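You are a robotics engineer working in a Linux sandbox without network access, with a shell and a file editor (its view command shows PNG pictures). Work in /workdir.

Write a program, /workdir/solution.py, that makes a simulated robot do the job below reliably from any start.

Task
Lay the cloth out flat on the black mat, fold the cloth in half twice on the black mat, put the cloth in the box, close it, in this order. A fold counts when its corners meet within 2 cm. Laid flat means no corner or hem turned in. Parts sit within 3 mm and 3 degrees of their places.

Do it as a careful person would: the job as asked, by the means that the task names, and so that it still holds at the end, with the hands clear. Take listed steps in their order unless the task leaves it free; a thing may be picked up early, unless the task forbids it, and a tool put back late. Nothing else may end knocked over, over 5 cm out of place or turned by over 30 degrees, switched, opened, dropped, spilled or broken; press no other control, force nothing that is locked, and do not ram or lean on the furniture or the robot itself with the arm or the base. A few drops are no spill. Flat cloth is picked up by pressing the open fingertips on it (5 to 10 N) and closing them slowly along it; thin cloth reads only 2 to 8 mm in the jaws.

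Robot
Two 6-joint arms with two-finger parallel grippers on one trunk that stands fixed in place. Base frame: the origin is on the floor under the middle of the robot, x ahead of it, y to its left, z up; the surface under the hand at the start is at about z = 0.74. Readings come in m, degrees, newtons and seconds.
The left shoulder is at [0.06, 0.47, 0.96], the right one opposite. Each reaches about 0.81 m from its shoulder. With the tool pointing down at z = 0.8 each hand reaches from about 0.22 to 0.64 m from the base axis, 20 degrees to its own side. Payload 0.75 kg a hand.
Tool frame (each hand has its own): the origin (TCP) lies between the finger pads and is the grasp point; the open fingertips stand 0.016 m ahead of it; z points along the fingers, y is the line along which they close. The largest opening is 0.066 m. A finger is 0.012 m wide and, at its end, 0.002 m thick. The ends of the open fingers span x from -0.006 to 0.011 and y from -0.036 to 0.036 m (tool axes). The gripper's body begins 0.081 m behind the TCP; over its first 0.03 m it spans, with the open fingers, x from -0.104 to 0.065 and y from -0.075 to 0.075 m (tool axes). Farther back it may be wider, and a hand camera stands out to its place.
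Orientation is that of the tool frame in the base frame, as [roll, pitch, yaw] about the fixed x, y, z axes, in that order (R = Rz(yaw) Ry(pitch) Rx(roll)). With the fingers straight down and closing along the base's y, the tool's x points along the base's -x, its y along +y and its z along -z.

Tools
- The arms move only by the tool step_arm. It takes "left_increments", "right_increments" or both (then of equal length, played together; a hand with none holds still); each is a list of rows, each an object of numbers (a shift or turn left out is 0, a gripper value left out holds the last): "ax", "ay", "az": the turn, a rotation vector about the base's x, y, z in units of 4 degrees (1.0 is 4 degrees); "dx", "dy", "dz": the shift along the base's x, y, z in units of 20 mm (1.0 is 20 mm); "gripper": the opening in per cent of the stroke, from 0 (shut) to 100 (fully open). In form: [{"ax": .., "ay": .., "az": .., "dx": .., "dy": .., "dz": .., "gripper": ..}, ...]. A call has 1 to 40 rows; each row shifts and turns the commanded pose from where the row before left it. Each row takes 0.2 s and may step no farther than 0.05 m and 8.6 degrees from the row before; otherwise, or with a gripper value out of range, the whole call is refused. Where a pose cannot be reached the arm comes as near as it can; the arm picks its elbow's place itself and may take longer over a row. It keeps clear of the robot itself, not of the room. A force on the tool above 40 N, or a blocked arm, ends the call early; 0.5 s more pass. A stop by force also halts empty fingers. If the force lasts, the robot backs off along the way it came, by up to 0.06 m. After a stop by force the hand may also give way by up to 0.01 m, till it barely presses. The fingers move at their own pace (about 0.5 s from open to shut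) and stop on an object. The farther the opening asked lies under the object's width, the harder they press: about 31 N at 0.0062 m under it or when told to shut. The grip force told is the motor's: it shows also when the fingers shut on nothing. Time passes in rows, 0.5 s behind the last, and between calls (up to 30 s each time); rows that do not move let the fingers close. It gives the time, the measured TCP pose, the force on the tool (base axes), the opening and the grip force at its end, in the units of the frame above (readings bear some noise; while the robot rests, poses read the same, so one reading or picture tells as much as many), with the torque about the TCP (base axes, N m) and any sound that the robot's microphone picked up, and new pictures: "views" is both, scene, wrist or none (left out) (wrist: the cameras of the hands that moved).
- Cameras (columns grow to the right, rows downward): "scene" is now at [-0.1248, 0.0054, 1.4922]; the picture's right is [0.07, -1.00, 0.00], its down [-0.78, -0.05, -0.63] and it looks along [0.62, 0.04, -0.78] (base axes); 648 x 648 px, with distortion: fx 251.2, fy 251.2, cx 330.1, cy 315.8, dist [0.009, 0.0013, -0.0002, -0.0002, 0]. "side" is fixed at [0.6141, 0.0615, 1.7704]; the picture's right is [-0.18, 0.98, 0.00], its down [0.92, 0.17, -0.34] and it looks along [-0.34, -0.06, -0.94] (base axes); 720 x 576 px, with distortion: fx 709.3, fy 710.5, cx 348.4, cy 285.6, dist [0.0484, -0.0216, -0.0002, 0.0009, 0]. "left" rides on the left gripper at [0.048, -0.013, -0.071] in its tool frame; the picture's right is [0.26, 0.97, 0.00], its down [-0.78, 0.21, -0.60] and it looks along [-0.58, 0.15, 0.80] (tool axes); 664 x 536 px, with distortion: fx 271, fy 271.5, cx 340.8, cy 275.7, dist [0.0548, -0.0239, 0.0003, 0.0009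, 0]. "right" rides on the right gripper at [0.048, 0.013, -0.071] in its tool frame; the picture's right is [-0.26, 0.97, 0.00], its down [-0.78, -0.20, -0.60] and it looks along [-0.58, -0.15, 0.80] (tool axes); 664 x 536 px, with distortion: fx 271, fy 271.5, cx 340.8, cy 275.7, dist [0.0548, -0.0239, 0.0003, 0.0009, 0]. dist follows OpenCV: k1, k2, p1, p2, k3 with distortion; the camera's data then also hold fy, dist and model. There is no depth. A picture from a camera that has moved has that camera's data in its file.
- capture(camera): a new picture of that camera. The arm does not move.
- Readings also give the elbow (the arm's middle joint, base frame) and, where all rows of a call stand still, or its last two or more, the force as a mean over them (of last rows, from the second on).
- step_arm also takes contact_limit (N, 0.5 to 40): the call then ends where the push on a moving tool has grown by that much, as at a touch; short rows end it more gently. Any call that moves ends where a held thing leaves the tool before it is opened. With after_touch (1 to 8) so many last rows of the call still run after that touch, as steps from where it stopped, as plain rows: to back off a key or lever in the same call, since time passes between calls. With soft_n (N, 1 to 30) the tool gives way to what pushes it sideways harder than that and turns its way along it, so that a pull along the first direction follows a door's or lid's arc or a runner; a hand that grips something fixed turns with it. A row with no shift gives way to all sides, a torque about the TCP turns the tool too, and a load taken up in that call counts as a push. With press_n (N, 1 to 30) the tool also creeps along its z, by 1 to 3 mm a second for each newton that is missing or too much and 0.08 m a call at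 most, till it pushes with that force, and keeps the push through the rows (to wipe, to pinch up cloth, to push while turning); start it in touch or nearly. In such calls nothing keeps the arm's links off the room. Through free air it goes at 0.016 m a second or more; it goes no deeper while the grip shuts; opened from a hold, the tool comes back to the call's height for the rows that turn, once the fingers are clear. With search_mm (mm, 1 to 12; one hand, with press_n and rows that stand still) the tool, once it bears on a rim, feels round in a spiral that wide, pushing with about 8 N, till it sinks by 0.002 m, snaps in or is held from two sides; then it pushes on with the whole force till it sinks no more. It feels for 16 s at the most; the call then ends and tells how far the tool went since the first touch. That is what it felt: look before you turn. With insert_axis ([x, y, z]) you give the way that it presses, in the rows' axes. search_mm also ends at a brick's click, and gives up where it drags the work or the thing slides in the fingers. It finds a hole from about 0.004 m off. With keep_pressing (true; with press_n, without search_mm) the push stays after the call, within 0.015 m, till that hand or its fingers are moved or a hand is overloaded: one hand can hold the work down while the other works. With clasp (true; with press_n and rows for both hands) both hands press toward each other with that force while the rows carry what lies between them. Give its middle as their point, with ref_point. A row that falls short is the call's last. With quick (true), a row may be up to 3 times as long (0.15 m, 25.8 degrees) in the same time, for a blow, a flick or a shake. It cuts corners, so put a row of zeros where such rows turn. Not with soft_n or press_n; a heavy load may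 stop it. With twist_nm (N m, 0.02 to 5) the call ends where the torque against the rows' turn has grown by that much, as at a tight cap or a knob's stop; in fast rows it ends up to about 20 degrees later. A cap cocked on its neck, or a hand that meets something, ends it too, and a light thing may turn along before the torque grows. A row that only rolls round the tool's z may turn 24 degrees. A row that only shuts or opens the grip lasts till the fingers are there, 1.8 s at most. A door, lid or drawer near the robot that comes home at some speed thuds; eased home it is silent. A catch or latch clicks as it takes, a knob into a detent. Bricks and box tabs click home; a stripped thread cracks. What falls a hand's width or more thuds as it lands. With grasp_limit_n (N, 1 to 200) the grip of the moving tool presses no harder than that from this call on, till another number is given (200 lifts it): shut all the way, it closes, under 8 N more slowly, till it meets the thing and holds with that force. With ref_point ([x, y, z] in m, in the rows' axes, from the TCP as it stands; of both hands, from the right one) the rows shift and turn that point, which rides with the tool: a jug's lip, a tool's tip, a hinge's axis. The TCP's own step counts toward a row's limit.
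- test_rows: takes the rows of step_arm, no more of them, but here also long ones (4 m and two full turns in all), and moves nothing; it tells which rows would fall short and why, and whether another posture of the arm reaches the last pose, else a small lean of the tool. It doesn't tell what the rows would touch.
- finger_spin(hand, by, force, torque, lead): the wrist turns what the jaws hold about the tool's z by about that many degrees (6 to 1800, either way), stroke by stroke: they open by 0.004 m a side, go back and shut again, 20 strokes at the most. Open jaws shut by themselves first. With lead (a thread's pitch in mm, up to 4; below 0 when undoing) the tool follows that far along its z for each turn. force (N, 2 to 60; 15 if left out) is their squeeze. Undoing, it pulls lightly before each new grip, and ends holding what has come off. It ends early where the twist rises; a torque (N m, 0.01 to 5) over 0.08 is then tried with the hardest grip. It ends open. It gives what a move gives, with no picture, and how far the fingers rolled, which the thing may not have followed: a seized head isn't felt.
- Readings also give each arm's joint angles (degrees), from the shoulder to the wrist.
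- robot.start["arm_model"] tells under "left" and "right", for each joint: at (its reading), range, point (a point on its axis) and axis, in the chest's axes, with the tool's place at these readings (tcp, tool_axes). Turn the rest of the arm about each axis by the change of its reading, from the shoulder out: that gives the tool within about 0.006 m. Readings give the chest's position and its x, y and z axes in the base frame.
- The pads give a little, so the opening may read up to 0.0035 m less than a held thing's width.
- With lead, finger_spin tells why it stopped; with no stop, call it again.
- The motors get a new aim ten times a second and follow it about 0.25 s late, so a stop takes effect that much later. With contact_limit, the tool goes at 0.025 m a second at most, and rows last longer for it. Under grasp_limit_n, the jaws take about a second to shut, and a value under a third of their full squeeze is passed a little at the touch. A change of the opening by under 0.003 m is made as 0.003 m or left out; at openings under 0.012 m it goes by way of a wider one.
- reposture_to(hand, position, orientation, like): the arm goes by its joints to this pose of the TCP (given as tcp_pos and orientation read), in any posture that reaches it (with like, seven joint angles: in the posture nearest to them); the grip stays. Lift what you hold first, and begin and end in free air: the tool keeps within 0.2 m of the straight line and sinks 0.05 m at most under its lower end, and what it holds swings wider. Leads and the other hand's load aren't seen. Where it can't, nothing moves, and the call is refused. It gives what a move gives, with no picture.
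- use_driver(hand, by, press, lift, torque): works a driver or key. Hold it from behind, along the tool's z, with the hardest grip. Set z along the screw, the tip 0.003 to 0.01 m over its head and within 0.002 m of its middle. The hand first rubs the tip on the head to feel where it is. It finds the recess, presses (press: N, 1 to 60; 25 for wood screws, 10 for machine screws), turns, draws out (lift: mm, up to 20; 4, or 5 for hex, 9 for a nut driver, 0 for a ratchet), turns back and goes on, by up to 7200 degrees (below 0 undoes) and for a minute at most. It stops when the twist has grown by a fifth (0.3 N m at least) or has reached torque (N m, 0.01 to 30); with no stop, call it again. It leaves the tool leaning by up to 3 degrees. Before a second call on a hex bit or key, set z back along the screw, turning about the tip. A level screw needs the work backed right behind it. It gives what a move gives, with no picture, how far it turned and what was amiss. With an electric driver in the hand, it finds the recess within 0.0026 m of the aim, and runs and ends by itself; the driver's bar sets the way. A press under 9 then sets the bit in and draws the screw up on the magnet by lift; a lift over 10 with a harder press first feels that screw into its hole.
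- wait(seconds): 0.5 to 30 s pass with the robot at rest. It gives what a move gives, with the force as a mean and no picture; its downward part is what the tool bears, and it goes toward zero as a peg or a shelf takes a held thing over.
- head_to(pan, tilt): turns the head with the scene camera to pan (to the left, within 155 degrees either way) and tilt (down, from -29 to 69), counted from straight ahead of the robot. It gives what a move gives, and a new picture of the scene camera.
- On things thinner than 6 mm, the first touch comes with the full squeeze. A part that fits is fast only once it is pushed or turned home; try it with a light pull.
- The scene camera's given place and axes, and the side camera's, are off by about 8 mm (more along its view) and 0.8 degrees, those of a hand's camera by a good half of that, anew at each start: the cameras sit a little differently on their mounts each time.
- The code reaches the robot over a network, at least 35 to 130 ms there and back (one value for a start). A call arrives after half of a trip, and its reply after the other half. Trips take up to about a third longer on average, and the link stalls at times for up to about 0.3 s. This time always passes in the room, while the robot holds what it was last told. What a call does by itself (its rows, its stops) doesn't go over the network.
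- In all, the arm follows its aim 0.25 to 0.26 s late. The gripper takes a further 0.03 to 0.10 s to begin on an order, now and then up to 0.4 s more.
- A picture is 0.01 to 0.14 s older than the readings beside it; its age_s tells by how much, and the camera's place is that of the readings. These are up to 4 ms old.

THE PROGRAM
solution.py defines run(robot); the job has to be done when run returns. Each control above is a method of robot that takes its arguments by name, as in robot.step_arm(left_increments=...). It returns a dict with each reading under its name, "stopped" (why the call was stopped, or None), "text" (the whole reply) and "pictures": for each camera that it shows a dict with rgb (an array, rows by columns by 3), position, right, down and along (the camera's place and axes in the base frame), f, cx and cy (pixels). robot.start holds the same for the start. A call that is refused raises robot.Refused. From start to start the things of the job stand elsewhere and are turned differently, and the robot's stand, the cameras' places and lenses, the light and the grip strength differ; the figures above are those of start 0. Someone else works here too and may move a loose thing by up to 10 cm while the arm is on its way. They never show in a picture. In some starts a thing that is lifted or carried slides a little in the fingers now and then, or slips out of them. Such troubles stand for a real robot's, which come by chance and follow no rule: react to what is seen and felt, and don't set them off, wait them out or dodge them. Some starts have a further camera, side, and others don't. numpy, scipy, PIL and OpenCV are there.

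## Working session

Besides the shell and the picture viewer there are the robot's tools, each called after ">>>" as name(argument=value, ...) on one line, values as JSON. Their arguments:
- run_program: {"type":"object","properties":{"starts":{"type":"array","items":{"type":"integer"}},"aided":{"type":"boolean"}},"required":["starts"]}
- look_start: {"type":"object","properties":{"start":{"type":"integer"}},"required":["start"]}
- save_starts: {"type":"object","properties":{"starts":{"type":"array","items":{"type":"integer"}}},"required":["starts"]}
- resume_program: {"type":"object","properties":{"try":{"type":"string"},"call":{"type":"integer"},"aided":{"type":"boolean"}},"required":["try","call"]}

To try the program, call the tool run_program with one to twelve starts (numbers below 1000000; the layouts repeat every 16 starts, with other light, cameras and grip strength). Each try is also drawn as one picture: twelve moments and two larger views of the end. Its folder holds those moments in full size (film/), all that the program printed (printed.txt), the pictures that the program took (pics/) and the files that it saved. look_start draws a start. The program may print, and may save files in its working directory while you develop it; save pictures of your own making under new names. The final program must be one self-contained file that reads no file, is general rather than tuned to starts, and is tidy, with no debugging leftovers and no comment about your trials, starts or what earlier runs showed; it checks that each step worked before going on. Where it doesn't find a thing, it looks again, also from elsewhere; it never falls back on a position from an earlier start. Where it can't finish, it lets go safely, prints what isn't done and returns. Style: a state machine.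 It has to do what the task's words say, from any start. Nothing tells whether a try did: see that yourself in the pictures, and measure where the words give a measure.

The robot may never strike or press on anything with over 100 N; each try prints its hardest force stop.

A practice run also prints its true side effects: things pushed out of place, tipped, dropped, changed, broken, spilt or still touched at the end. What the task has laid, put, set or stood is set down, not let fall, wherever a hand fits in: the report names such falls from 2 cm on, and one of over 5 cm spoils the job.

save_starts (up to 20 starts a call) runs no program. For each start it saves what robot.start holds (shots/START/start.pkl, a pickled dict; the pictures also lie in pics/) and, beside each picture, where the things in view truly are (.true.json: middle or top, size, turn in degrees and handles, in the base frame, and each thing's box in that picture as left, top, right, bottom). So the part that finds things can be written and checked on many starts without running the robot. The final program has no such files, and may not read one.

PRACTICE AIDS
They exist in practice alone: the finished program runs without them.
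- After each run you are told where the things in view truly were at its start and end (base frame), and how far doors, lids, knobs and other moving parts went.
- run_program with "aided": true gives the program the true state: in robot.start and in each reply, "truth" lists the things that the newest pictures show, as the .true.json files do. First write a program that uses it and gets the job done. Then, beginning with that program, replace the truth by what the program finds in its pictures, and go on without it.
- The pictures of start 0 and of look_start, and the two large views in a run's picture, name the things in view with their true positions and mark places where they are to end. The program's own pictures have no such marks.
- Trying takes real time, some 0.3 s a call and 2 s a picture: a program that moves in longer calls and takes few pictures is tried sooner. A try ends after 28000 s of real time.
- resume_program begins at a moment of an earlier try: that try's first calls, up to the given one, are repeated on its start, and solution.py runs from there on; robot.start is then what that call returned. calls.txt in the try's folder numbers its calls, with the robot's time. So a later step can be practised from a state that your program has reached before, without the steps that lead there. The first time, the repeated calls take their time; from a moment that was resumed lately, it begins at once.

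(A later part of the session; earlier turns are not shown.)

```bash
cd /workdir; cat dev/brief.py; python3 dev/brief.py 085 | cut -c1-700
```

```text
import sys,re,glob
for r in sys.argv[1:]:
  for d in sorted(glob.glob('/workdir/runs/%s*'%r),key=lambda d:int(d.split('start')[1])):
    print('=====',d.split('/')[-1]); out=[]; line=''
    for l in open(d+'/log.txt'):
        l=l.rstrip()
        if l.startswith('=='):
            st=l.split()[1]
            if st in('spread','iron') and line.startswith('sp'): line+=' |' if st=='spread' else ' IRON'
            else: out.append(line); line='sp' if st=='spread' else st+' '+l.split()[3]
        elif l.startswith('TRUTH'):
            m=re.search(r'TRUTH (\w+).* open ([\d.]+) top ([\d.]+) sides (\[.*?\]) max (\d+)',l)
            if line.startswith('sp'): line+=' '+m[2]
            else: line+=' %s:%s'%(m[1],m[5] if int(m[5])<120 else m[4].replace(' ',''))
        elif l.startswith('UNEVEN'):
            u=float(l.split()[1]); line+='(%.1f)'%u if u<3 else ''
        elif re.match(r'VARIANT|  FLIP|  SHUT|  THICK|STRIP|PACKET|TROUBLE|CONTENTS|TIME|  LAYERS|  HEMS|Traceback|  SEARCHED',l): line+=' '+l.strip()[:60]
        elif l.startswith('CLOSED?'): line+=' '+l[:l.index('{')] if '{' in l else l
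        elif l.startswith('  PINCH') and not line.startswith('sp'): line+=' p'+','.join('%.1f'%(1000*float(x)) for x in re.findall(r'\((0\.\d+)',l))
    out.append(line)
    print('\n'.join(o for o in out if o and not re.fullmatch(r'(survey|clear|return_box|fetch_lid|close) t=\d+',o)))
===== 085_start64
 VARIANT (0.002, 0.042)
sp 0.21 | 0.21 | 0.68 | 0.49 | 0.96(1.2) IRON | 0.97(0.8)
fold_once t=363 p2.1,2.1 hang:[20,311,14,309] laid:[9,317,2,313]
check_strip t=401 look:[9,316,2,313] STRIP 6
fold_twice t=410 LAYERS 1 SHUT 0.0021 first:[5,282,5,280] HEMS 0.0046 held:[2,278,3,278] leaned:[3,277,3,276] p2.1 hang:33 laid:14
check_packet t=522 look:14 PACKET 10 THICK [3.02 3.01] felt:13
stow t=555 p2.7 taken:8 way:36 in:25
check_stowed t=604 box:25 CONTENTS 0.022959 0.0
return_box t=612 box:25 p2.7
sp 0.22 | 0.35 | TIME 0.33
===== 085_start65
 VARIANT (0.006, 0.052)
clear t=75 TROUBLE clear the lid cannot be made out
clear t=108 TROUBLE clear the lid cannot be made out
clear t=138 TROUBLE clear the lid cannot be made out
clear t=168 TROUBLE clear the lid cannot be made out
clear t=198 TROUBLE clear the lid cannot be made out
clear t=228 TROUBLE clear the lid cannot be made out
clear t=259 TROUBLE clear the lid cannot be made out
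clear t=289 TROUBLE clear the lid cannot be made out
clear t=319 TROUBLE clear the lid cannot be made out
clear t=350 TROUBLE clear the lid cannot be made out
clear t=380 TROUBLE clear the lid cannot be made out
clear t=410 TROUBLE clear the lid cannot be made out
clear t=440 TROUBLE clear the lid cannot be made out
clear t=470 TROUBLE clear the lid cannot be made out
clear t=500 TROUBLE clear the lid cannot be made out
clear t=530 end:[165,106,85,195]
===== 085_start66
 VARIANT (0.006, 0.052)
sp 0.27 | 0.51 | 0.96(1.2) IRON | 0.96(1.2) | 0.97(1.2) IRON | 0.97(1.2) FLIP -1.0 | 0.97(1.1) IRON | 0.98(0.9)
fold_once t=452 p2.3,2.3 hang:[313,15,315,37] laid:[315,17,317,43]
check_strip t=489 look:[316,16,316,45] STRIP 36
sp 0.53 | 0.96(2.1) | 0.98(1.1) IRON | 0.97(1.0)
fold_once t=647 p2.3,2.3 hang:[306,47,311,21] laid:[314,39,312,18]
check_strip t=689 look:[314,39,312,18] STRIP 34
sp 0.53 | TIME 0.5
===== 085_start67
 VARIANT (0.006, 0.052)
clear t=82 TROUBLE clear the box cannot be made out
clear t=118 TROUBLE clear the box cannot be made out
clear t=152 TROUBLE clear the box cannot be made out
clear t=186 TROUBLE clear the box cannot be made out
clear t=219 TROUBLE clear the box cannot be made out
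clear t=253 TROUBLE clear the box cannot be made out
clear t=286 TROUBLE clear the box cannot be made out
clear t=320 TROUBLE clear the box cannot be made out
clear t=353 TROUBLE clear the box cannot be made out
clear t=387 TROUBLE clear the box cannot be made out
clear t=420 TROUBLE clear the box cannot be made out
clear t=454 TROUBLE clear the box cannot be made out
clear t=488 TROUBLE clear the box cannot be made out
clear t=521 TROUBLE clear the box cannot be made out
clear t=554 TROUBLE clear the box cannot be made out
clear t=588 end:[179,108,101,215]
===== 085_start68
 VARIANT (0.006, 0.052)
sp 0.18 | 0.19 | 0.23 | 0.43 | TROUBLE spread an arm fell short of its way | 0.42 | 0.5 | 0.89 | 0.98(1.2) IRON | 0.97(0.6)
fold_once t=503 p2.4,2.7 hang:[11,309,24,309] laid:[5,310,11,314]
check_strip t=540 look:[5,310,11,314] STRIP 10
fold_twice t=549 LAYERS 1 SHUT 0.0024 first:[2,276,10,280] HEMS 0.0037 held:[3,263,13,275] leaned:[2,259,14,272] p2.4 hang:37 laid:33
check_packet t=659 look:32 PACKET 58
sp 0.27 | 0.23 | TIME 0.25
===== 085_start69
 VARIANT (0.002, 0.042)
sp 0.25 | 0.47 | 0.91(2.9) | 0.96(1.4) IRON | 0.96(1.3) | 0.98(0.9) IRON | 0.98(0.6)
fold_once t=409 p1.9,1.7 hang:[308,29,308,25] laid:[316,18,309,9]
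check_strip t=447 look:[315,17,309,10] STRIP 6
fold_twice t=455 LAYERS 1 SHUT 0.0034 first:[274,21,261,6] HEMS 0.0038 held:[249,17,227,15] leaned:[246,18,223,16] p2.4 hang:29 laid:26
check_packet t=567 look:26 PACKET 17 THICK [1.18 2.67] felt:27
stow t=604 p7.4 taken:28 way:32 in:41
check_stowed t=648 box:41 CONTENTS 0.025776 0.0
return_box t=659 TIME end:41
===== 085_start70
 VARIANT (0.002, 0.042)
sp 0.19 | 0.51 | 0.92(2.7) | 1.0(0.9) IRON | 1.0(0.6)
fold_once t=342 p2.0,2.2 hang:[7,306,16,303] laid:[7,310,10,303]
check_strip t=378 look:[7,310,10,303] STRIP 5
fold_twice t=387 LAYERS 1 SHUT 0.0018 first:[7,277,6,269] HEMS 0.0035 held:[23,268,26,226] leaned:[24,268,27,224] p1.3 hang:45 laid:33
check_packet t=508 look:33 PACKET 41 THICK [1.22 2.08] felt:30
stow t=545 p2.2 taken:28 way:104 in:71
check_stowed t=593 box:70 CONTENTS 0.02358 0.0
return_box t=602 box:70 p5.3
sp 0.24 | 0.28 | TIME 0.24
===== 085_start74
 VARIANT (0.006, 0.052)
sp 0.19 | 0.55 | 0.53 | 0.96(2.0) IRON | 0.95(1.9) FLIP -1.0 | 1.0(0.9) IRON | 0.99(0.7)
fold_once t=431 p2.0,2.2 hang:[28,311,9,305] laid:[16,314,12,308]
check_strip t=463 look:[16,314,12,308] STRIP 11
fold_twice t=472 LAYERS 1 SHUT 0.0022 first:[16,277,7,270] HEMS 0.0065 held:[16,277,8,274] leaned:[16,277,8,274] p7.8 hang:47 laid:32
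check_packet t=570 look:32 PACKET 26 THICK [1.64 3.87] felt:34
stow t=607 p3.2 taken:39 way:70 in:61
check_stowed t=654 box:60 CONTENTS 0.022464 0.0
return_box t=663 TIME end:60
===== 085_start75
 VARIANT (0.002, 0.042)
sp 0.23 | 0.62 | 0.62 | 0.93(1.4) IRON | 0.93(1.5) | 0.88 | 0.9(2.3) | 0.99(0.6) IRON | 0.99(0.4)
fold_once t=501 p1.9,2.2 hang:[12,308,26,306] laid:[8,315,9,309]
check_strip t=532 look:[8,315,9,309] STRIP 5
fold_twice t=540 LAYERS 1 SHUT 0.0022 first:[5,278,9,270] HEMS 0.0036 held:[5,278,8,276] leaned:[4,276,8,275] p1.4 hang:37 laid:17
check_packet t=646 look:17 PACKET 18 THICK [2.67 3.61] felt:17
stow t=680 p2.9 taken:16 way:43 in:29
check_stowed t=732 box:29 CONTENTS 0.024327 0.0
return_box t=741 TIME end:29
===== 085_start76
 VARIANT (0.006, 0.052)
sp 0.19 | 0.39 | 0.49 | 0.47 | 0.5 TROUBLE spread an arm fell short of its way | 0.21 | 0.65 | 0.98(1.4) IRON | 0.97(1.3) FLIP -1.0 | 0.97(1.6) IRON | 0.99(0.9)
fold_once t=622 p2.3,1.9 hang:[20,307,4,302] laid:[20,309,5,303]
check_strip t=657 look:[21,309,6,303] STRIP 5
fold_twice t=665 LAYERS 1 SHUT 0.0023 first:[23,277,6,269] HEMS 0.0061 held:[24,276,31,245] leaned:[25,275,30,244] p1.9 hang:40 laid:28
check_packet t=802 look:29 PACKET 29 THICK [1.13 3.06] felt:28
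stow t=838 p3.0 taken:32 way:87 in:74
check_stowed t=890 box:73 CONTENTS 0.019620000000000002 0.0
return_box t=899 TIME end:73
===== 085_start78
 VARIANT (0.002, 0.042)
sp 0.28 | 0.32
check_stowed t=206 box:[213,251,176,297] CONTENTS 0.031536 0.008109 p3.6
check_stowed t=266 box:[131,97,36,123] CONTENTS 0.0 0.0
check_packet t=275 look:[131,97,36,123] PACKET 181
sp 0.23 TROUBLE spread an arm fell short of its way | 0.18 | 0.46 | 0.93 | 1.0(1.0) IRON | 0.99(0.5)
fold_once t=570 p2.0,2.0 hang:[8,308,10,309] laid:[10,307,9,315]
check_strip t=607 look:[9,307,8,314] STRIP 4
fold_twice t=616 LAYERS 1 SHUT 0.002 first:[10,268,7,278] HEMS 0.0032 held:[8,269,8,277] leaned:[9,267,8,276] p2.6 hang:24 laid:22
check_packet t=741 look:23 PACKET 20 THICK [2.24 3.2 ] felt:20
stow t=785 p3.2 taken:23 way:63 in:38
check_stowed t=852 box:32 CONTENTS 0.019953000000000002 0.0
return_box t=863 TIME end:32
===== 085_start79
 VARIANT (0.006, 0.052)
sp 0.29 | 0.43 | 0.79 | 0.97(1.5) IRON | 0.97(1.3) FLIP -1.0 | 0.94(1.3) IRON | 0.96(1.4) FLIP -1.0 | 0.99(1.4) IRON | 0.98(1.4) FLIP -1.0 | 1.0(1.4) IRON | 0.99(1.3) FLIP -1.0 | 0.99(1.2) IRON | 0.99(1.2) FLIP -1.0 | TIME 1.0
```

```bash
cd /workdir; ls runs | tail -2; for s in 65 67; do grep -v "^==" runs/085_start$s/log.txt | head -22 | cut -c1-220; done
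```

```text
085_start78
085_start79
VARIANT (0.006, 0.052)
SURVEY {'lid': array([ 0.3595, -0.2722, 85.4577]), 'box': array([ 0.4634,  0.3382, 36.126 ])} [1 1 1 1 1 1 1 1 1 1 1 1 1 1 1 1 1 1 1 1]
FIND lid right [ 0.3589 -0.2718 85.4349] 126
  HEIGHT lid 0.5
  GRASP right 0.0093 [-0.3835  0.5159 -1.1332]
WATCH lid [  0.3589  -0.2718 175.4349] [ 0.3   -0.252 85.   ]
FIND lid right [ 0.3147 -0.2563 84.5213] 55
FIND lid right [ 0.3145 -0.2561 84.4253] 57
FIND lid right [ 0.3144 -0.256  84.4081] 59
FIND lid right [ 0.3148 -0.2562 84.4512] 61
TROUBLE clear the lid cannot be made out
FIND lid right [ 0.3147 -0.2562 84.4395] 55
FIND lid right [ 0.3139 -0.2562 84.4789] 60
FIND lid right [ 0.3141 -0.2562 84.4545] 59
FIND lid right [ 0.3144 -0.2561 84.4199] 60
TROUBLE clear the lid cannot be made out
FIND lid right [ 0.3147 -0.256  84.3901] 55
FIND lid right [ 0.3142 -0.2562 84.4303] 59
FIND lid right [ 0.3147 -0.2563 84.3796] 60
FIND lid right [ 0.3139 -0.2562 84.3939] 60
TROUBLE clear the lid cannot be made out
FIND lid right [ 0.3147 -0.2563 84.3988] 55
VARIANT (0.006, 0.052)
SURVEY {'lid': array([ 0.4877, -0.3543, 83.3648]), 'box': array([0.4248, 0.3132, 1.9087])} [1 1 1 1 1 1 1 1 1 1 0 1 1 1 1 1 1 1 1 1]
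FIND lid right [ 0.4878 -0.3544 83.3584] 127
  HEIGHT lid 0.1
  GRASP right 0.0177 [ 1.2333 -0.2787 -0.6673]
FIND box left [0.4249 0.3109 0.5718] 30
FIND box left [0.4207 0.3103 1.3961] 48
FIND box left [0.4202 0.3108 1.7078] 61
FIND box left [0.419  0.3116 1.3073] 74
TROUBLE clear the box cannot be made out
FIND box left [0.4237 0.3102 1.1733] 33
FIND box left [0.42   0.3102 1.329 ] 50
FIND box left [0.4197 0.3104 1.5988] 57
FIND box left [0.419  0.312  1.2896] 64
TROUBLE clear the box cannot be made out
FIND box left [0.4248 0.3102 0.5864] 31
FIND box left [0.4201 0.3104 1.2309] 46
FIND box left [0.4207 0.3103 1.6371] 61
FIND box left [0.4188 0.3115 1.2859] 70
TROUBLE clear the box cannot be made out
FIND box left [0.4253 0.3106 0.3909] 31
FIND box left [0.4204 0.3106 1.3878] 51
```

```bash
cd /workdir && cat src/c_rigid.py; cat src/g_box.py
```

```text
# ---------------------------------------------------------------- box and lid in pictures

def mat_colour(view):
    """Median colour of the dark, grey pixels on the table."""
    xs, ys = np.meshgrid(np.linspace(0.26, 0.8, 50), np.linspace(-0.55, 0.55, 90))
    values, seen = sample(view, view.rgb, np.c_[xs.ravel(), ys.ravel(), np.full(xs.size, TABLE)])
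    values = values[seen & (values.max(1) - values.min(1) < 0.3 * values.max(1))]
    if len(values) < 20:
        return np.full(3, 70.0)
    return np.median(values[values.sum(1) <= np.percentile(values.sum(1), 45)], axis=0)


def balanced(view):
    """The picture in units of the mat's colour."""
    if not hasattr(view, "relative"):
        view.relative = (view.rgb / np.maximum(mat_colour(view), 8.0)).astype(np.float32)
    return view.relative


def sample(view, image, points):
    """Values of the image at these points in space, and which of them are in plain view."""
    pixels = view.project(points)
    height, width = view.free.shape
    seen = ((np.asarray(points).reshape(-1, 3) - view.C) @ view.R[:, 2] > 0.02)
    seen &= (pixels > 1).all(1) & (pixels < [width - 2, height - 2]).all(1)
    pixels = np.where(seen[:, None], pixels, 0.0)
    seen &= view.free[pixels[:, 1].astype(int), pixels[:, 0].astype(int)]
    planes = [image] if image.ndim == 2 else [image[..., k] for k in range(image.shape[2])]
    values = [ndimage.map_coordinates(plane, pixels.T[::-1], order=1, output=float) for plane in planes]
    return (values[0] if image.ndim == 2 else np.stack(values, 1)), seen


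def score_image(view, kind):
    """Near 1 on the lid or the box, near 0 on the mat."""
    im = balanced(view)
    if kind == "lid":
        return np.clip((im[..., 2] - np.maximum(im[..., 0], 0.8 * im[..., 1]) - 0.15) / 1.0, 0, 1.6)
    return np.clip(im.min(2) - 0.8 * (im.max(2) - im.min(2)) - 0.6, 0, 2.0)


def block(kind, place, foot=TABLE):
    """Corners of the lid's plate or of the box."""
    heights = LID_PLATE if kind == "lid" else (0.0, BOX_HEIGHT)
    return np.array([at_height(c, foot + z) for z in heights for c in square(np.asarray(place), BOX_HALF)])


def trace(view, score, vertices, reach, pose=None):
    """Edge points near the outline of a block: (normalised point, first vertex, second vertex)."""
    C, R = view.C, view.R
    if pose is not None:
        view.C, view.R = pose
    ring = ConvexHull(view.project(vertices)).vertices
    middle = view.project(vertices.mean(0))[0]
    found = [np.zeros((0, 4))]
    offsets = np.arange(-reach, reach + 0.01, 0.5)
    smooth = cv2.GaussianBlur(np.minimum(score, 1.0) if reach > 5 else score, (0, 0), 0.6 + reach / 30)
    for a, b in zip(ring, np.roll(ring, -1)):
        upright = norm(vertices[a] - vertices[b]) < 0.1
        in_shadow = max(a, b) < 4 and norm(vertices[4] - vertices[0]) > 0.02
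        if upright or in_shadow:
            continue
        along = np.linspace(0.06, 0.94, 24)[:, None]
        points = vertices[a] + (vertices[b] - vertices[a]) * along
        _, seen = sample(view, smooth, points)
        pixels = view.project(points)
        normals = np.array([unit(across(t)) for t in np.gradient(pixels, axis=0)])
        normals *= np.sign(((pixels - middle) * normals).sum(1))[:, None]
        line = pixels[:, None] + normals[:, None] * offsets[None, :, None]
        at = [line[..., 1], line[..., 0]]
        drop = -np.gradient(ndimage.map_coordinates(smooth, at, order=1, mode="nearest"), axis=1)
        drop *= ndimage.map_coordinates(view.free.astype(np.uint8), at, order=0)
        for i in np.flatnonzero(seen):
            k = int(drop[i].argmax())
            near = slice(max(0, k - 4), k + 5)
            if drop[i, near].sum() > 0.2 and 0 < k < len(offsets) - 1:
                weights = np.maximum(drop[i, near] - 0.3 * drop[i, k], 0)
                edge = pixels[i] + normals[i] * (weights @ offsets[near] / weights.sum())
                found.append(np.r_[view.normalised(edge)[0], a, b][None])
    view.C, view.R = C, R
    return np.vstack(found)


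def misfit(pose, vertices, edge, f):
    """Distances in pixels from traced edge points to the block's edges."""
    c = (vertices - pose[0]) @ pose[1]
    lines = np.cross(c[edge[:, 2].astype(int)], c[edge[:, 3].astype(int)])
    return f * ((lines[:, :2] * edge[:, :2]).sum(1) + lines[:, 2]) / np.hypot(lines[:, 0], lines[:, 1])


def lock_on(view, kind, place):
    """Traces a block's outline although the camera's pose is only roughly known."""
    score, vertices = score_image(view, kind), block(kind, place)
    reaches = (48, 24, 10, 4) if view.q is not None else (4,)
    shift = np.zeros(6)

    def pose(x):
        return view.C + x[:3] / 1000, turn(x[3:]) @ view.R

    for reach in reaches:
        edge = trace(view, score, vertices, reach, pose(shift))
        if len(edge) < 16:
            return edge[:0]
        spread = max(0.5, reach / 8)
        shift = least_squares(lambda x: np.r_[misfit(pose(x), vertices, edge, view.f) / spread, x[:3] / 30, x[3:] / 6],
                              shift, loss="cauchy").x
    return edge[np.abs(misfit(pose(shift), vertices, edge, view.f)) < 1.2]


def fit_place(views, kind, place, reaches, foot=TABLE):
    """The place (x, y, yaw) of the lid or box that fits calibrated views, and how much of its outline agrees."""
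    place = np.array(place, float)
    scores = [score_image(view, kind) for view in views]
    scale = np.array([0.001, 0.001, 0.5])

    def errors(x):
        vertices = block(kind, place + x * scale, foot)
        return np.concatenate([misfit((v.C, v.R), vertices, e, v.f) for v, e in zip(views, edges)])

    for reach in reaches:
        edges = [trace(v, s, block(kind, place, foot), reach) for v, s in zip(views, scores)]
        if sum(map(len, edges)) < 16:
            return place, 0
        step = least_squares(lambda x: np.r_[errors(x) / max(0.5, reach / 6), x / 50], np.zeros(3), loss="cauchy").x
        good = int((np.abs(errors(step)) < 1.5).sum())
        place = place + step * scale
    return place, good


def fit_height(views, kind, place, foot):
    """By how much the lid or box at this place stands higher than on `foot`."""
    edges = [trace(view, score_image(view, kind), block(kind, place, foot), 6) for view in views]

    def errors(x):
        vertices = block(kind, place + x[:3] * [0.001, 0.001, 0.5], foot + x[3] / 1000)
        return np.concatenate([misfit((v.C, v.R), vertices, e, v.f) for v, e in zip(views, edges)] + [x / 50])

    return least_squares(errors, np.zeros(4), loss="soft_l1").x[3] / 1000


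def search_block(view, kind, foot=TABLE):
    """Rough place of the lid or the box anywhere on the table, or None."""
    cell = 0.006
    xs, ys = np.meshgrid(np.arange(0.06, 0.96, cell), np.arange(-0.78, 0.78, cell), indexing="ij")
    height = foot + (LID_PLATE[1] if kind == "lid" else BOX_HEIGHT / 2)
    values, seen = sample(view, np.minimum(score_image(view, kind), 1.0), np.c_[xs.ravel(), ys.ravel(), np.full(xs.size, height)])
    top = (values * seen).reshape(xs.shape).astype(np.float32)
    grid = np.stack(np.meshgrid(*[np.arange(-36, 37) * cell] * 2, indexing="ij"), -1)
    allowed = (xs > 0.24) & (xs < 0.78) & (np.abs(ys) < 0.58)
    best = (0.0, None)
    for yaw in np.arange(0, 90, 5.0):
        u, v = grid @ direction(yaw), grid @ across(direction(yaw))
        means = [cv2.filter2D(top, -1, (k / k.sum()).astype(np.float32)) for k in
                 [(np.abs(u) < 0.104) & (np.abs(v) < 0.104)] +
                 [(np.abs(a - 0.135) < 0.02) & (np.abs(b) < 0.108) for a, b in ((u, v), (-u, v), (v, u), (-v, u))]]
        around = np.sort(means[1:], axis=0)
        contrast = (means[0] - 0.2 * around[3] - 0.5 * around[2] - 0.15 * (around[1] + around[0])) * allowed
        k = np.unravel_index(contrast.argmax(), contrast.shape)
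        if contrast[k] > best[0]:
            best = (contrast[k], np.array([xs[k], ys[k], yaw]))
    return best[1] if best[0] > 0.3 else None


def handle_heading(views, place, foot=TABLE):
    """Heading of the lid's handle: its top is lighter than what lies close around it."""
    lengthwise = np.r_[-0.026:-0.0139:7j, 0.014:0.026:7j]
    contrasts = []
    for yaw in (place[2], place[2] + 90.0):
        u, v = direction(yaw), across(direction(yaw))
        total = 0.0
        for view in views:
            light = np.log(view.rgb.mean(2) + 4.0)
            lines = [sample(view, light, [at_height(place[:2] + a * u + b * v, foot + LID_HEIGHT) for a in lengthwise])
                     for b in (-0.013, -0.004, 0.004, 0.013)]
            seen = np.all([line[1] for line in lines], axis=0)
            total += ((lines[1][0] + lines[2][0] - lines[0][0] - lines[3][0]) * seen).sum()
        contrasts.append(total)
    return place[2] + 90.0 * int(np.argmax(contrasts))


def calibrate(rig, sightings, places):
    """Fits the arms' and cameras' errors, and the places of box and lid, to their outlines.

    sightings are (kind, view); returns the places and, for each sighting, whether it agrees.
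    """
    joint, mount, base = [1.2, 0.7, 0.7, 2.0, 2.0, 2.0], [4, 4, 7, 0.5, 0.5, 0.5], [7, 5, 3]
    spread = np.r_[joint, mount, base, joint, mount, base, [8, 8, 12, 0.9, 0.9, 0.9], [60, 60, 15] * 2]

    def apply(x):
        x = x * spread
        rig.arms["left"].correct(x[:15])
        rig.arms["right"].correct(x[15:30])
        rig.scene_error = x[30:36]
        return {kind: places[kind] + y * [0.001, 0.001, 1] for kind, y in (("lid", x[36:39]), ("box", x[39:]))}

    def errors(x):
        blocks = {kind: block(kind, place) for kind, place in apply(x).items()}
        return [misfit(rig.pose_of(view), blocks[kind], edge, view.f) for (kind, view), edge in zip(sightings, edges)]

    def solve(x, scale):
        return least_squares(lambda x: np.concatenate(errors(x) + [x * 0.7]), x, loss="cauchy", f_scale=scale, max_nfev=15).x

    x = np.zeros(len(spread))
    apply(x)
    edges = [lock_on(rig.place_view(view), kind, places[kind])[::2]
             if view.name in ("scene", NEAREST_HAND[kind]) else np.zeros((0, 4)) for kind, view in sightings]
    for scale in (15.0, 4.0, 1.5):
        x = solve(x, scale)
    for reach, scale in ((16, 2.0), (7, 1.0), (4, 0.8)):
        found = apply(x)
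        edges = [trace(rig.place_view(view), score_image(view, kind), block(kind, found[kind]), min(reach, 16 if view.q is not None else 4))
                 for kind, view in sightings]
        x = solve(x, scale)
    agrees = [int((np.abs(e) < 1.0).sum()) >= max(14, 0.6 * len(e)) for e in errors(x)]
    found = apply(x)
    rig.take(rig.reply)
    return found, agrees


# ---------------------------------------------------------------- box and lid

def taken_along(pose, place, goal, rise=0.0):
    """The pose of a hand once it has taken a thing from one place (x, y, yaw) to another."""
    Z = rot_z(goal[2] - place[2])
    return at_height(goal, rise) + Z @ (pose[0] - at_height(place, 0.0)), Z @ pose[1]


class Mover:
    """Slides the box by a wall and carries the lid by its handle."""
    HANDLE = (0.013, 0.022)       # openings of the jaws on the lid's handle
    WALL = (0.0012, 0.009)        # and on the wall of the box

    def __init__(self, rig, room, eyes):
        self.rig, self.room, self.eyes = rig, room, eyes

    def jaws(self, side, opening):
        self.rig.play({side: [(self.rig.arms[side].goal, opening, 0.0)] * 4}, contact=True)

    def holds(self, side, openings):
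        return openings[0] < self.rig.arms[side].opening < openings[1]

    def plan(self, grips, place, goals, rise=0.0, fits=lambda way: True):
        """The easiest grip, and the goal, with which the thing can be taken all the way."""
        options = [(grip.cost + abs(goal[2] - place[2]) / 12 + 500 * norm(goal[:2] - goals[0][:2]), grip, goal) for grip in grips for goal in goals]
        for _, grip, goal in sorted(options, key=lambda option: option[0]):
            arm = self.rig.arms[grip.side]
            places = [place + (goal - place) * t for t in np.linspace(0, 1, 13)]
            way = [taken_along(grip.pose, place, there, rise) for there in places]
            joints = np.array([arm.joints_for(*pose) for pose in way])
            if min(arm.margin(*pose) for pose in way) > 1.5 and np.abs(np.diff(joints, axis=0)).max() < 90.0 and fits(places):
                return grip, goal
        raise Trouble("no grip takes it all the way")

    def grasp(self, grip, openings):
        """Shuts the jaws on what lies under the grip; False, with the hand clear again, if it is not there."""
        rig, side = self.rig, grip.side
        rig.swing(self.room.above({side: grip.pose}), grip.opening, rest=0)
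        rig.go({side: raised(grip.pose, 0.035)})
        if rig.settle({side: grip.pose}, step=0.008, tries=2) and norm(rig.arms[side].p - grip.pose[0]) < 0.006:
            self.jaws(side, max(0.0, openings[0] - 0.005))
            log('  GRASP', side, rig.arms[side].opening, (rig.arms[side].p - grip.pose[0]) * 1000)  #dev
            if self.holds(side, openings):
                return True
        self.release(side, grip.opening)
        return False

    def release(self, side, opening):
        self.jaws(side, opening)
        pose = self.rig.arms[side].p, self.rig.arms[side].R
        self.rig.follow({side: [raised(pose, 0.03), self.room.above({side: pose})[side]]}, step=0.02, rest=0)

    def slide_box(self, spot, short=0.0):
        """One go at sliding the box to this spot, or up to `short` nearer to the arm; returns where it was grasped, or None."""
        box = self.eyes.find("box", "left")
        grips = []
        for outward in (direction(box[2] + 90.0 * k) for k in range(4)):
            for grip in self.room.grips("left", box[:2] + outward * (BOX_HALF - 0.0025), heading(outward), 0.035,
                                        height=TABLE + BOX_HEIGHT - 0.02, without=("box",)):
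                along = outward @ unit(spot - box[:2])
                grip.cost += 100 * (1.0 - abs(along)) + 15 * (along < 0)
                grips.append(grip)
        nearer = unit(self.rig.arms["left"].shoulder[:2] - spot) * short
        grip, goal = self.plan(grips, box, [np.r_[spot + nearer * t, box[2]] for t in (0.0, 1.0)])
        if not self.grasp(grip, self.WALL):
            return None
        end = taken_along(grip.pose, box, goal)
        self.rig.follow({"left": [raised(grip.pose, 0.003), raised(end, 0.003), end]}, step=0.015, contact=True)
        self.release("left", 0.03)
        self.room.places["box"] = goal
        return box

    def take_lid(self, side, goals, foot=TABLE, rise=0.0):
        """Grasps the handle; returns the lid's place, the grip and the goal it suits, or None."""
        lid = self.eyes.find("lid", side, foot)
        height = foot + LID_PLATE[1] + 0.005 + (max(0.0, self.eyes.excess["lid"]) if foot > TABLE else 0.0)
        grips = self.room.grips(side, lid, lid[2] + 90.0, 0.05, height=height, without=("lid",))
        if not grips and foot == TABLE:
            return self.draw_lid(side, lid)
        goals = [np.r_[goal[:2], lid[2] + wrap(goal[2] - lid[2]) + extra] for goal in goals for extra in (-360.0, 0.0, 360.0)]

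        def fits(way):
            gaps = [self.room.floor_gaps(square(there, BOX_HALF), ("lid", "box") if rise else ("lid",)).min() for there in way]
            return min(gaps) > min(0.006, gaps[0], gaps[-1]) - 0.002

        grip, goal = self.plan(grips, lid, goals, rise, fits)
        return (lid, grip, goal) if self.grasp(grip, self.HANDLE) else None

    def draw_lid(self, side, lid):
        """Draws a lid that lies too far off for a level grip nearer, with the jaws loosely round its handle."""
        rig = self.rig
        wanted = {side: with_tip(at_height(lid, TABLE + LID_PLATE[1] + 0.014), hand_axes(self.room.natural(side, lid, lid[2] + 90.0)))}
        pose = self.room.bend(wanted, wanted, without=("lid",))[side]
        shift = unit(rig.arms[side].shoulder[:2] - lid[:2]) * 0.08
        rig.swing(self.room.above({side: pose}), 0.05, rest=0)
        if rig.follow({side: [raised(pose, 0.035), pose]}, step=0.01):
            self.jaws(side, 0.026)
            rig.go({side: moved(pose, shift)}, step=0.012, contact=True)
            self.room.places["lid"] = lid + np.r_[shift, 0.0]
        self.release(side, 0.05)

    def move_lid(self, side, goals, foot=TABLE):
        """One go at setting the lid down at one of these places on the mat."""
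        rise = 0.016 if foot == TABLE else 0.028
        taken = self.take_lid(side, goals, foot, 0.0 if foot == TABLE else rise)
        if taken:
            lid, grip, goal = taken
            way = [taken_along(grip.pose, lid, lid + (goal - lid) * t, rise) for t in np.linspace(0, 1, 5)]
            end = taken_along(grip.pose, lid, goal, TABLE - foot)
            if self.rig.follow({side: way + [raised(end, 0.016)]}, step=0.02):
                self.rig.go({side: end}, step=0.006, contact=True)
                self.room.places["lid"] = goal
            elif self.holds(side, self.HANDLE):
                raise Trouble("the lid has met something")
            self.release(side, grip.opening)

    def close_box(self):
        """One go at setting the lid on the box."""
        rig, arm = self.rig, self.rig.arms["left"]
        box = self.eyes.find("box", "left")
        taken = self.take_lid("left", [box + [0.0, 0.0, 90.0 * k] for k in range(4)], rise=BOX_HEIGHT)
        if not taken:
            return
        lid, grip, goal = taken
        held = arm.p.copy(), arm.R.copy()
        way = [taken_along(held, lid, lid + (goal - lid) * t, BOX_HEIGHT + 0.018) for t in np.linspace(0, 1, 5)]
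        seat = taken_along(held, lid, goal, SEAT)
        if rig.follow({"left": way}, step=0.025) and rig.settle({"left": raised(seat, 0.016)}, within=0.0007, tries=4):
            log('  OVER', (arm.p - seat[0]) * 1000, turn_vector(arm.R @ seat[1].T), arm.opening)  #dev
            rig.go({"left": raised(seat, -0.003)}, step=0.003, contact=True)
            log('  SEAT', (arm.p - seat[0]) * 1000, turn_vector(arm.R @ seat[1].T), arm.force)  #dev
            if arm.p[2] > seat[0][2] + 0.002:
                rig.take(rig.robot.step_arm(left_increments=[{}] * 4, press_n=6, search_mm=6))
                arm.rebase()
                log('  SEARCHED', (arm.p - seat[0]) * 1000, rig.reply['text'][-300:])  #dev
        elif self.holds("left", self.HANDLE):
            raise Trouble("the lid has met something")
        self.release("left", grip.opening)
```

```bash
cd /workdir && ls runs/085_start67/pics | head -60 | tr '\n' ' '; cat dev/off.py; python3 - <<'P'
import cv2, glob, numpy as np
fs = sorted(glob.glob('runs/085_start67/pics/*left.png'))[:14]
ims = [cv2.putText(cv2.resize(cv2.imread(f), (398, 322)), f.split('/')[-1], (5, 20), 0, .6, (0,0,255), 2) for f in fs]
fs = sorted(glob.glob('runs/085_start65/pics/*right.png'))[11:13]+sorted(glob.glob('runs/085_start65/pics/*scene.png'))[6:7]
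ims += [cv2.putText(cv2.resize(cv2.imread(f), (398, 322)), f.split('/')[-1], (5, 20), 0, .6, (0,0,255), 2) for f in fs]
while len(ims) % 5: ims.append(ims[0]*0)
cv2.imwrite('view/m.png', np.vstack([np.hstack(ims[i:i+5]) for i in range(0, len(ims), 5)]))
P
```

```text
000_left.json 000_left.png 000_right.json 000_right.png 000_scene.json 000_scene.png 000_side.json 000_side.png 001_scene.json 001_scene.png 003_scene.json 003_scene.png 004_scene.json 004_scene.png 005_scene.json 005_scene.png 007_left.json 007_left.png 008_right.json 008_right.png 010_left.json 010_left.png 011_right.json 011_right.png 014_left.json 014_left.png 015_right.json 015_right.png 017_left.json 017_left.png 018_right.json 018_right.png 021_left.json 021_left.png 022_right.json 022_right.png 024_left.json 024_left.png 025_right.json 025_right.png 029_left.json 029_left.png 032_left.json 032_left.png 034_left.json 034_left.png 038_right.json 038_right.png 041_right.json 041_right.png 043_right.json 043_right.png 046_scene.json 046_scene.png 048_right.json 048_right.png 051_right.json 051_right.png 065_scene.json 065_scene.png import sys,glob,os,pickle,io,builtins
src=''.join(open(f).read() for f in sorted(glob.glob('/workdir/src/[a-y]_*.py')))
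exec(src)
np.set_printoptions(precision=4, suppress=True, linewidth=170)
log=print
def mkview(d):
    v=View.__new__(View); v.__dict__.update(d); return v
def load(f):
    d=pickle.load(open(f,'rb')); d['views']=[mkview(v) for v in d['views']]; return d
def thing(r, n):
    t = [t for t in r.get('truth', []) if t['name'] == n]
    return t[0] if t else None
def state(f):
    st=pickle.load(open(f,'rb')); rig=Rig.__new__(Rig); rig.arms={}; rig.scene_error=st['scene']; rig.stopped=None
    for s,d in st['arms'].items():
        a=Arm.__new__(Arm); a.__dict__.update(d); rig.arms[s]=a
    room=Room(rig); room.places=st['places']; return rig,room
_c=open('/workdir/dev/common.py').read()
exec(_c[_c.index('def topview'):_c.index('SHOTS = []')]); exec(_c[_c.index('def mosaic'):_c.index('class Lab')])
def grid(ims,cols,out='/workdir/view/m.png'):
    ims=list(ims)
    while len(ims)%cols: ims.append(np.zeros_like(ims[0]))
    cv2.imwrite(out,np.vstack([np.hstack(ims[i:i+cols]) for i in range(0,len(ims),cols)]))
```

View /workdir/view/m.png

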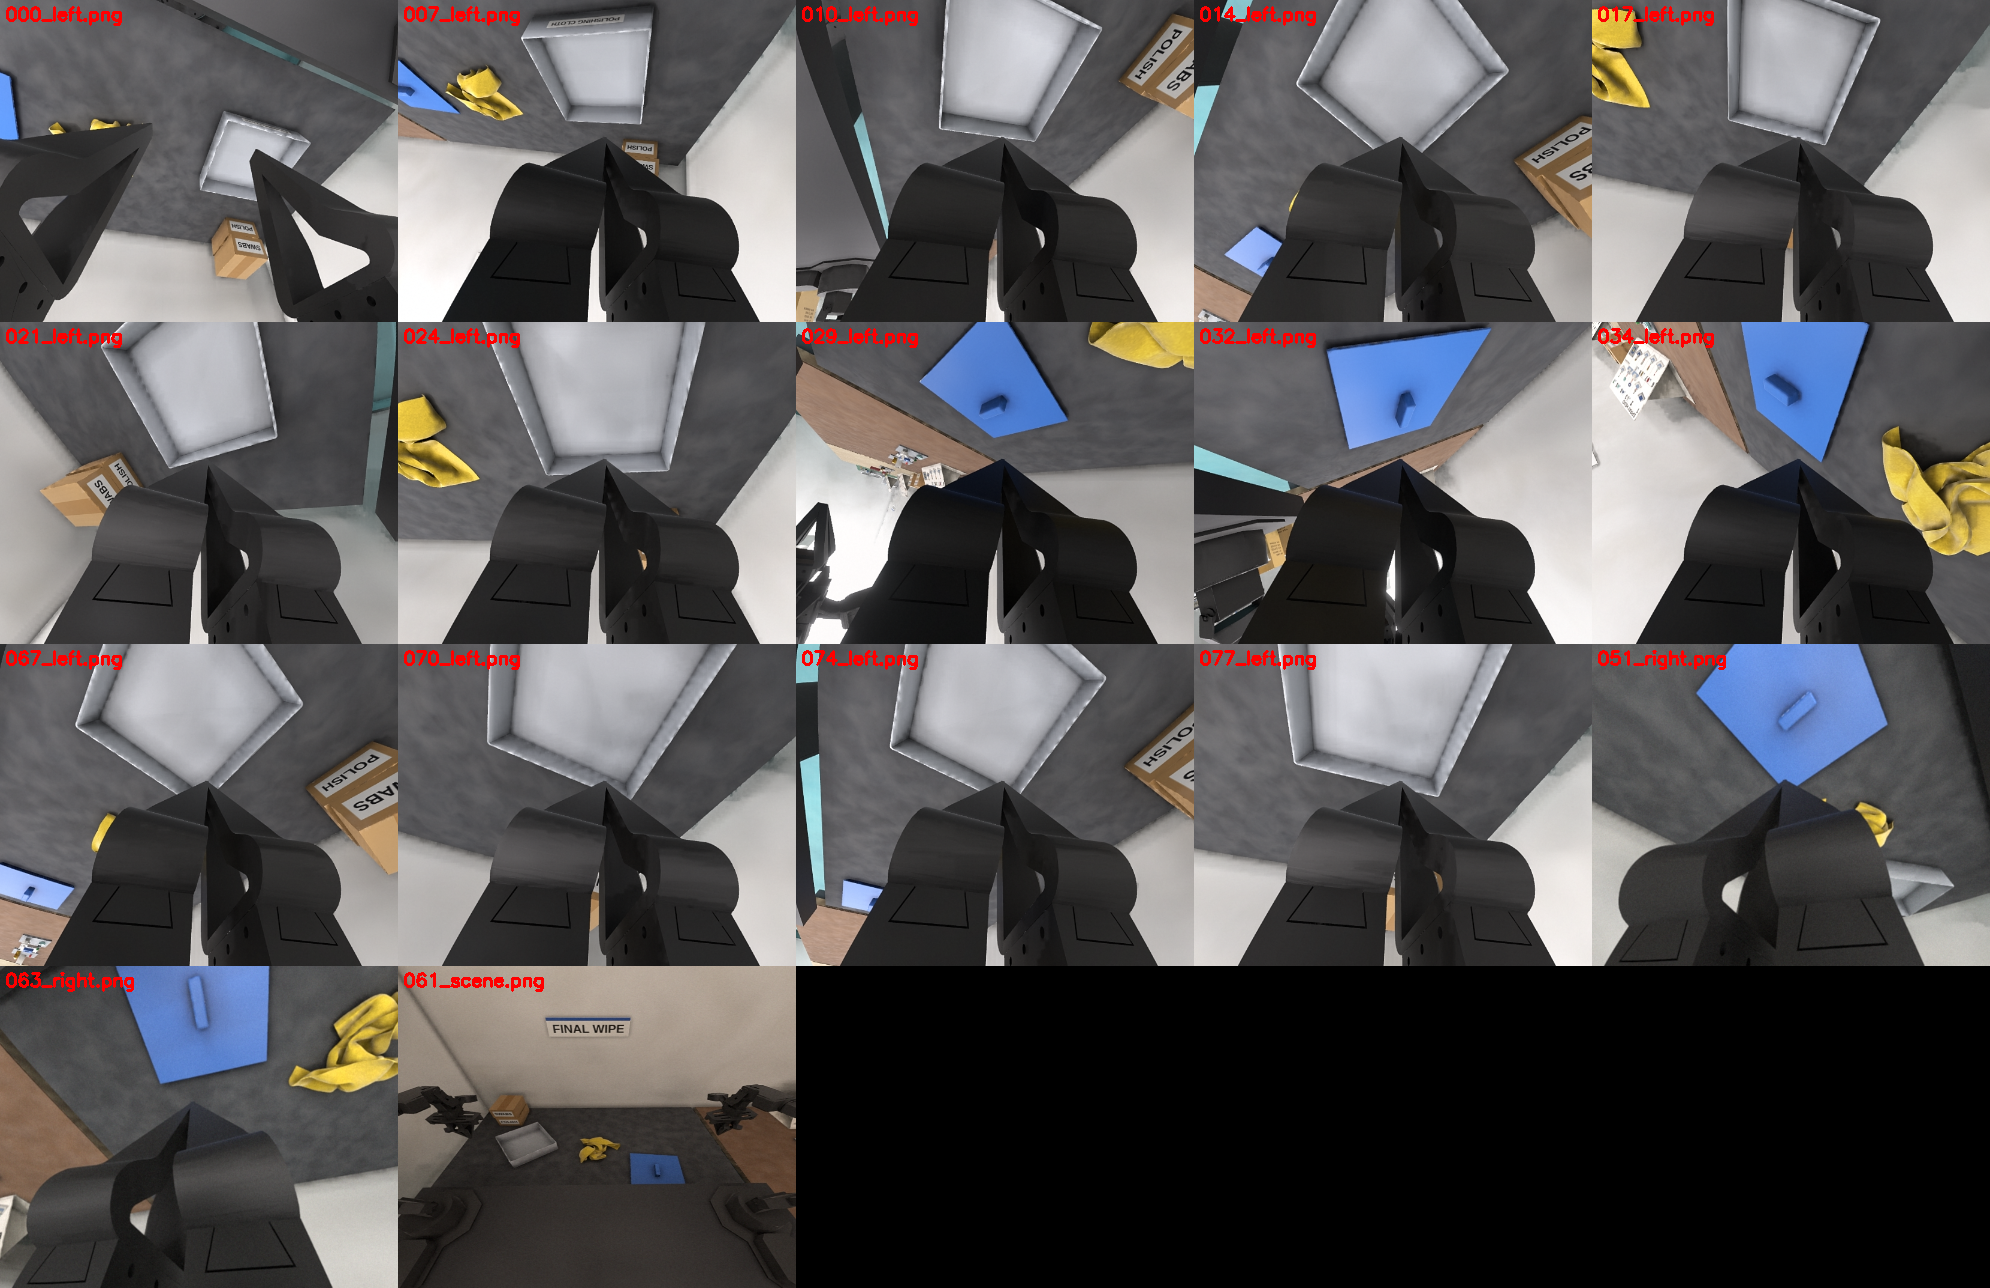

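```bash
cd /workdir && sed -n '1,115p' src/b_arm.py; sed -n '/^class View/,/^def finger/p' src/b_arm.py; cat runs/085_start67/pics/007_left.json | cut -c1-900; ls runs/085_start67 shots/3
```

```text
# ---------------------------------------------------------------- arms

class Arm:
    """Kinematics of one arm, with its calibration and the state of its soft joints.

    Joints (degrees): waist, shoulder, elbow, forearm roll, wrist pitch, wrist roll.
    """
    LOW = np.array([-110.0, -60.0, 20.0, -80.0, 10.0, -165.0])
    HIGH = np.array([110.0, 77.5, 150.0, 80.0, 118.0, 165.0])
    BAND = np.array([0.15, 0.25, 0.36, 0.10, 0.15, 0.12])       # half the dead band of friction
    LOADED = np.array([0.0, 0.66, 0.0, 0.0, 0.0, 0.0])          # and how it grows with the joint's deflection
    GIVE = np.array([0.8, 0.25, 0.23, 3.0, 0.9, 3.0])           # degrees per N m
    BALLS = np.array([(0.0, y, -0.085, 0.033) for y in (-0.05, -0.025, 0.0, 0.025, 0.05)]
                     + [(x, 0.0, -0.118, 0.033) for x in (-0.08, -0.05)] + [(0.045, 0.0, -0.076, 0.024)]
                     + [(0.0, 0.0, z, 0.036) for z in (-0.13, -0.165, -0.2)]
                     + [(0.0, y, z, r) for y in (-0.024, 0.024) for z, r in ((-0.045, 0.030), (-0.005, 0.021))])

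    def __init__(self, side, start):
        model = start["arm_model"][side]
        points = np.array(model["point"])
        self.side = side
        self.shoulder = points[1] + np.array(start["chest position"])
        self.upper = norm(points[3] - points[1])
        self.fore = norm(points[5] - points[3])
        self.hand = norm(model["tcp"] - points[5])
        self.offsets = np.zeros(6)          # true minus read joint angles
        self.shift = np.zeros(3)            # true minus given place of the arm's foot
        self.slack = np.zeros(6)            # where each joint stands in its dead band, -1 to 1
        self.read(start)
        self.rebase()
        picture = start["pictures"][side]
        p, R = self.forward(self.q)
        self.lens = picture
        self.given_mount = (R.T @ (np.array(picture["position"]) - p), R.T @ camera_axes(picture))
        self.mount = self.given_mount

    def correct(self, errors):
        """Takes joint offsets (degrees), the camera's shift and turn (mm, degrees) and the foot's shift (mm)."""
        position, axes = self.given_mount
        self.offsets = errors[:6]
        self.mount = (position + axes @ errors[6:9] / 1000, axes @ turn(errors[9:12]))
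        self.shift = errors[12:15] / 1000

    def frames(self, q):
        a = rot_z(q[0]) @ rot_y(q[1])
        b = a @ rot_y(q[2])
        c = b @ rot_z(q[3])
        R = c @ rot_y(q[4]) @ rot_z(q[5])
        elbow = self.shoulder + a[:, 2] * self.upper
        wrist = elbow + b[:, 2] * self.fore
        axes = np.array([UP, a[:, 1], a[:, 1], b[:, 2], c[:, 1], R[:, 2]])
        points = np.array([self.shoulder, self.shoulder, elbow, wrist, wrist, wrist])
        return wrist + R[:, 2] * self.hand, R, axes, points

    def forward(self, q):
        return self.frames(q)[:2]

    def inverse(self, p, R):
        w = p - R[:, 2] * self.hand - self.shoulder
        cos = (w @ w - self.upper ** 2 - self.fore ** 2) / (2 * self.upper * self.fore)
        elbow = math.acos(min(1.0, max(-1.0, cos)))
        shoulder = math.atan2(math.hypot(w[0], w[1]), w[2]) - math.atan2(
            self.fore * math.sin(elbow), self.upper + self.fore * math.cos(elbow))
        waist, shoulder, elbow = heading(w), math.degrees(shoulder), math.degrees(elbow)
        W = (rot_z(waist) @ rot_y(shoulder + elbow)).T @ R
        wrist = (math.atan2(W[1, 2], W[0, 2]), math.acos(min(1.0, max(-1.0, W[2, 2]))),
                 math.atan2(W[2, 1], -W[2, 0]))
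        return np.r_[waist, shoulder, elbow, np.degrees(wrist)]

    def joints_for(self, p, R):
        """The joint readings at which the tool truly has this pose."""
        return self.inverse(p - self.shift, R) - self.offsets

    def pose_at(self, q):
        """The true pose of the tool at these joint readings."""
        p, R = self.forward(q + self.offsets)
        return p + self.shift, R

    def margin(self, p, R):
        """Degrees left to the nearest joint limit; below zero where the pose is out of reach."""
        q = self.joints_for(p, R)
        return float(min((q - self.LOW).min(), (self.HIGH - q).min()))

    def strain(self, p, R):
        """By how many degrees, or for the reach millimetres, this pose comes too near to each limit."""
        q = self.joints_for(p, R)
        w = p - self.shift - R[:, 2] * self.hand - self.shoulder
        wrist = np.array([w[2], norm(w[:2])])
        elbow = self.upper * direction(min(self.HIGH[1] + self.offsets[1] - 4.0, heading(wrist) - 14.0))
        return [*np.delete(self.LOW + 3.0 - q, 2), *np.delete(q - self.HIGH + 3.0, 1), 1000 * (norm(wrist - elbow) - self.fore)]

    @staticmethod
    def sag(q):
        a, b, c = np.sin(np.radians([q[1], q[1] + q[2], q[1] + q[2] + q[4]]))
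        return np.array([0.0, 0.85 * a + 0.95 * b, 0.28 * b, 0.0, 0.2 * c, 0.0])

    def read(self, reply):
        R = Rotation.from_euler("xyz", reply[self.side + "_orientation"], degrees=True).as_matrix()
        self.q = self.inverse(np.array(reply[self.side + "_tcp_pos"]), R)
        self.p, self.R = self.pose_at(self.q)
        self.opening = reply[self.side + "_opening"]
        self.force = np.array(reply.get(self.side + "_mean force", reply[self.side + "_wrist_force"]))

    def aim_for(self, q, push):
        """The motors' aim that brings the joints to q and presses down there."""
        p, _, axes, points = self.frames(q)
        bend = self.GIVE * np.einsum("ij,ij->i", np.cross(points - p, UP * push), axes) - self.sag(q)
        return q + bend + (self.BAND + self.LOADED * np.abs(bend)) * self.slack

    def rebase(self):
        """The motors' aim follows from where the arm has come to rest."""
        self.goal = self.q.copy()
        self.aim = self.aim_for(self.q, 0.0)

class View:
    """A picture with the pose of its camera."""

    def __init__(self, name, picture, q=None, opening=None):
        self.name, self.q, self.opening = name, q, opening
        self.rgb = np.asarray(picture["rgb"])
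        self.given_pose = np.array(picture["position"], float), camera_axes(picture)
        self.C, self.R = self.given_pose
        self.f = picture["f"]
        self.K = np.array([[self.f, 0, picture["cx"]], [0, picture.get("fy", self.f), picture["cy"]], [0, 0, 1.0]])
        self.dist = np.array(picture.get("dist", np.zeros(5)), float)
        self.free = np.ones(self.rgb.shape[:2], bool)       # pixels that no finger covers

    def project(self, points):
        c = (np.asarray(points, float).reshape(-1, 3) - self.C) @ self.R
        x = c[:, :2] / np.maximum(c[:, 2:], 1e-3)
        r2 = np.minimum((x * x).sum(1, keepdims=True), 2.6)
        k1, k2, p1, p2, k3 = self.dist
        xy = x[:, :1] * x[:, 1:]
        tangential = np.hstack([2 * p1 * xy + p2 * (r2 + 2 * x[:, :1] ** 2), 2 * p2 * xy + p1 * (r2 + 2 * x[:, 1:] ** 2)])
        x = x * (1 + r2 * (k1 + r2 * (k2 + r2 * k3))) + np.where(r2 < 2.6, tangential, 0.0)
        return x * [self.K[0, 0], self.K[1, 1]] + self.K[:2, 2]

    def normalised(self, pixels):
        return cv2.undistortPoints(np.asarray(pixels, float).reshape(-1, 1, 2), self.K, self.dist).reshape(-1, 2)

    def rays(self, pixels):
        x = self.normalised(pixels)
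        return np.c_[x, np.ones(len(x))] @ self.R.T

    def on_plane(self, pixels, z):
        d = self.rays(pixels)
        return self.C + d * (z - self.C[2]) / np.minimum(d[:, 2:], -1e-3)

    def region(self, points):
        """Mask of the convex hull of these points in space."""
        mask = np.zeros(self.rgb.shape[:2], np.uint8)
        hull = cv2.convexHull(np.clip(self.project(points), -4000, 4000).astype(np.int32))
        return cv2.fillConvexPoly(mask, hull, 1) > 0


def finger_points(opening, side):
{"position": [0.1663, 0.4101, 1.0782], "right": [0.1937, 0.9711, -0.1388], "down": [0.3509, 0.0635, 0.9343], "along": [0.9161, -0.2297, -0.3285], "f": 271.0, "cx": 340.8, "cy": 275.7, "fy": 271.5, "dist": [0.0548, -0.0239, 0.0003, 0.0009, 0], "model": "radial", "age_s": 0.102}
runs/085_start67:
calls.txt
film
film.png
log.txt
pics
printed.txt
solution.py
trace.txt

shots/3:
pics
start.pkl
```

>>> save_starts(starts=[65,67])

```text
shots/65: start.pkl, pics/000_scene.true.json, pics/000_right.true.json, pics/000_left.true.json, pics/000_side.true.json
shots/67: start.pkl, pics/000_scene.true.json, pics/000_right.true.json, pics/000_left.true.json, pics/000_side.true.json
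```

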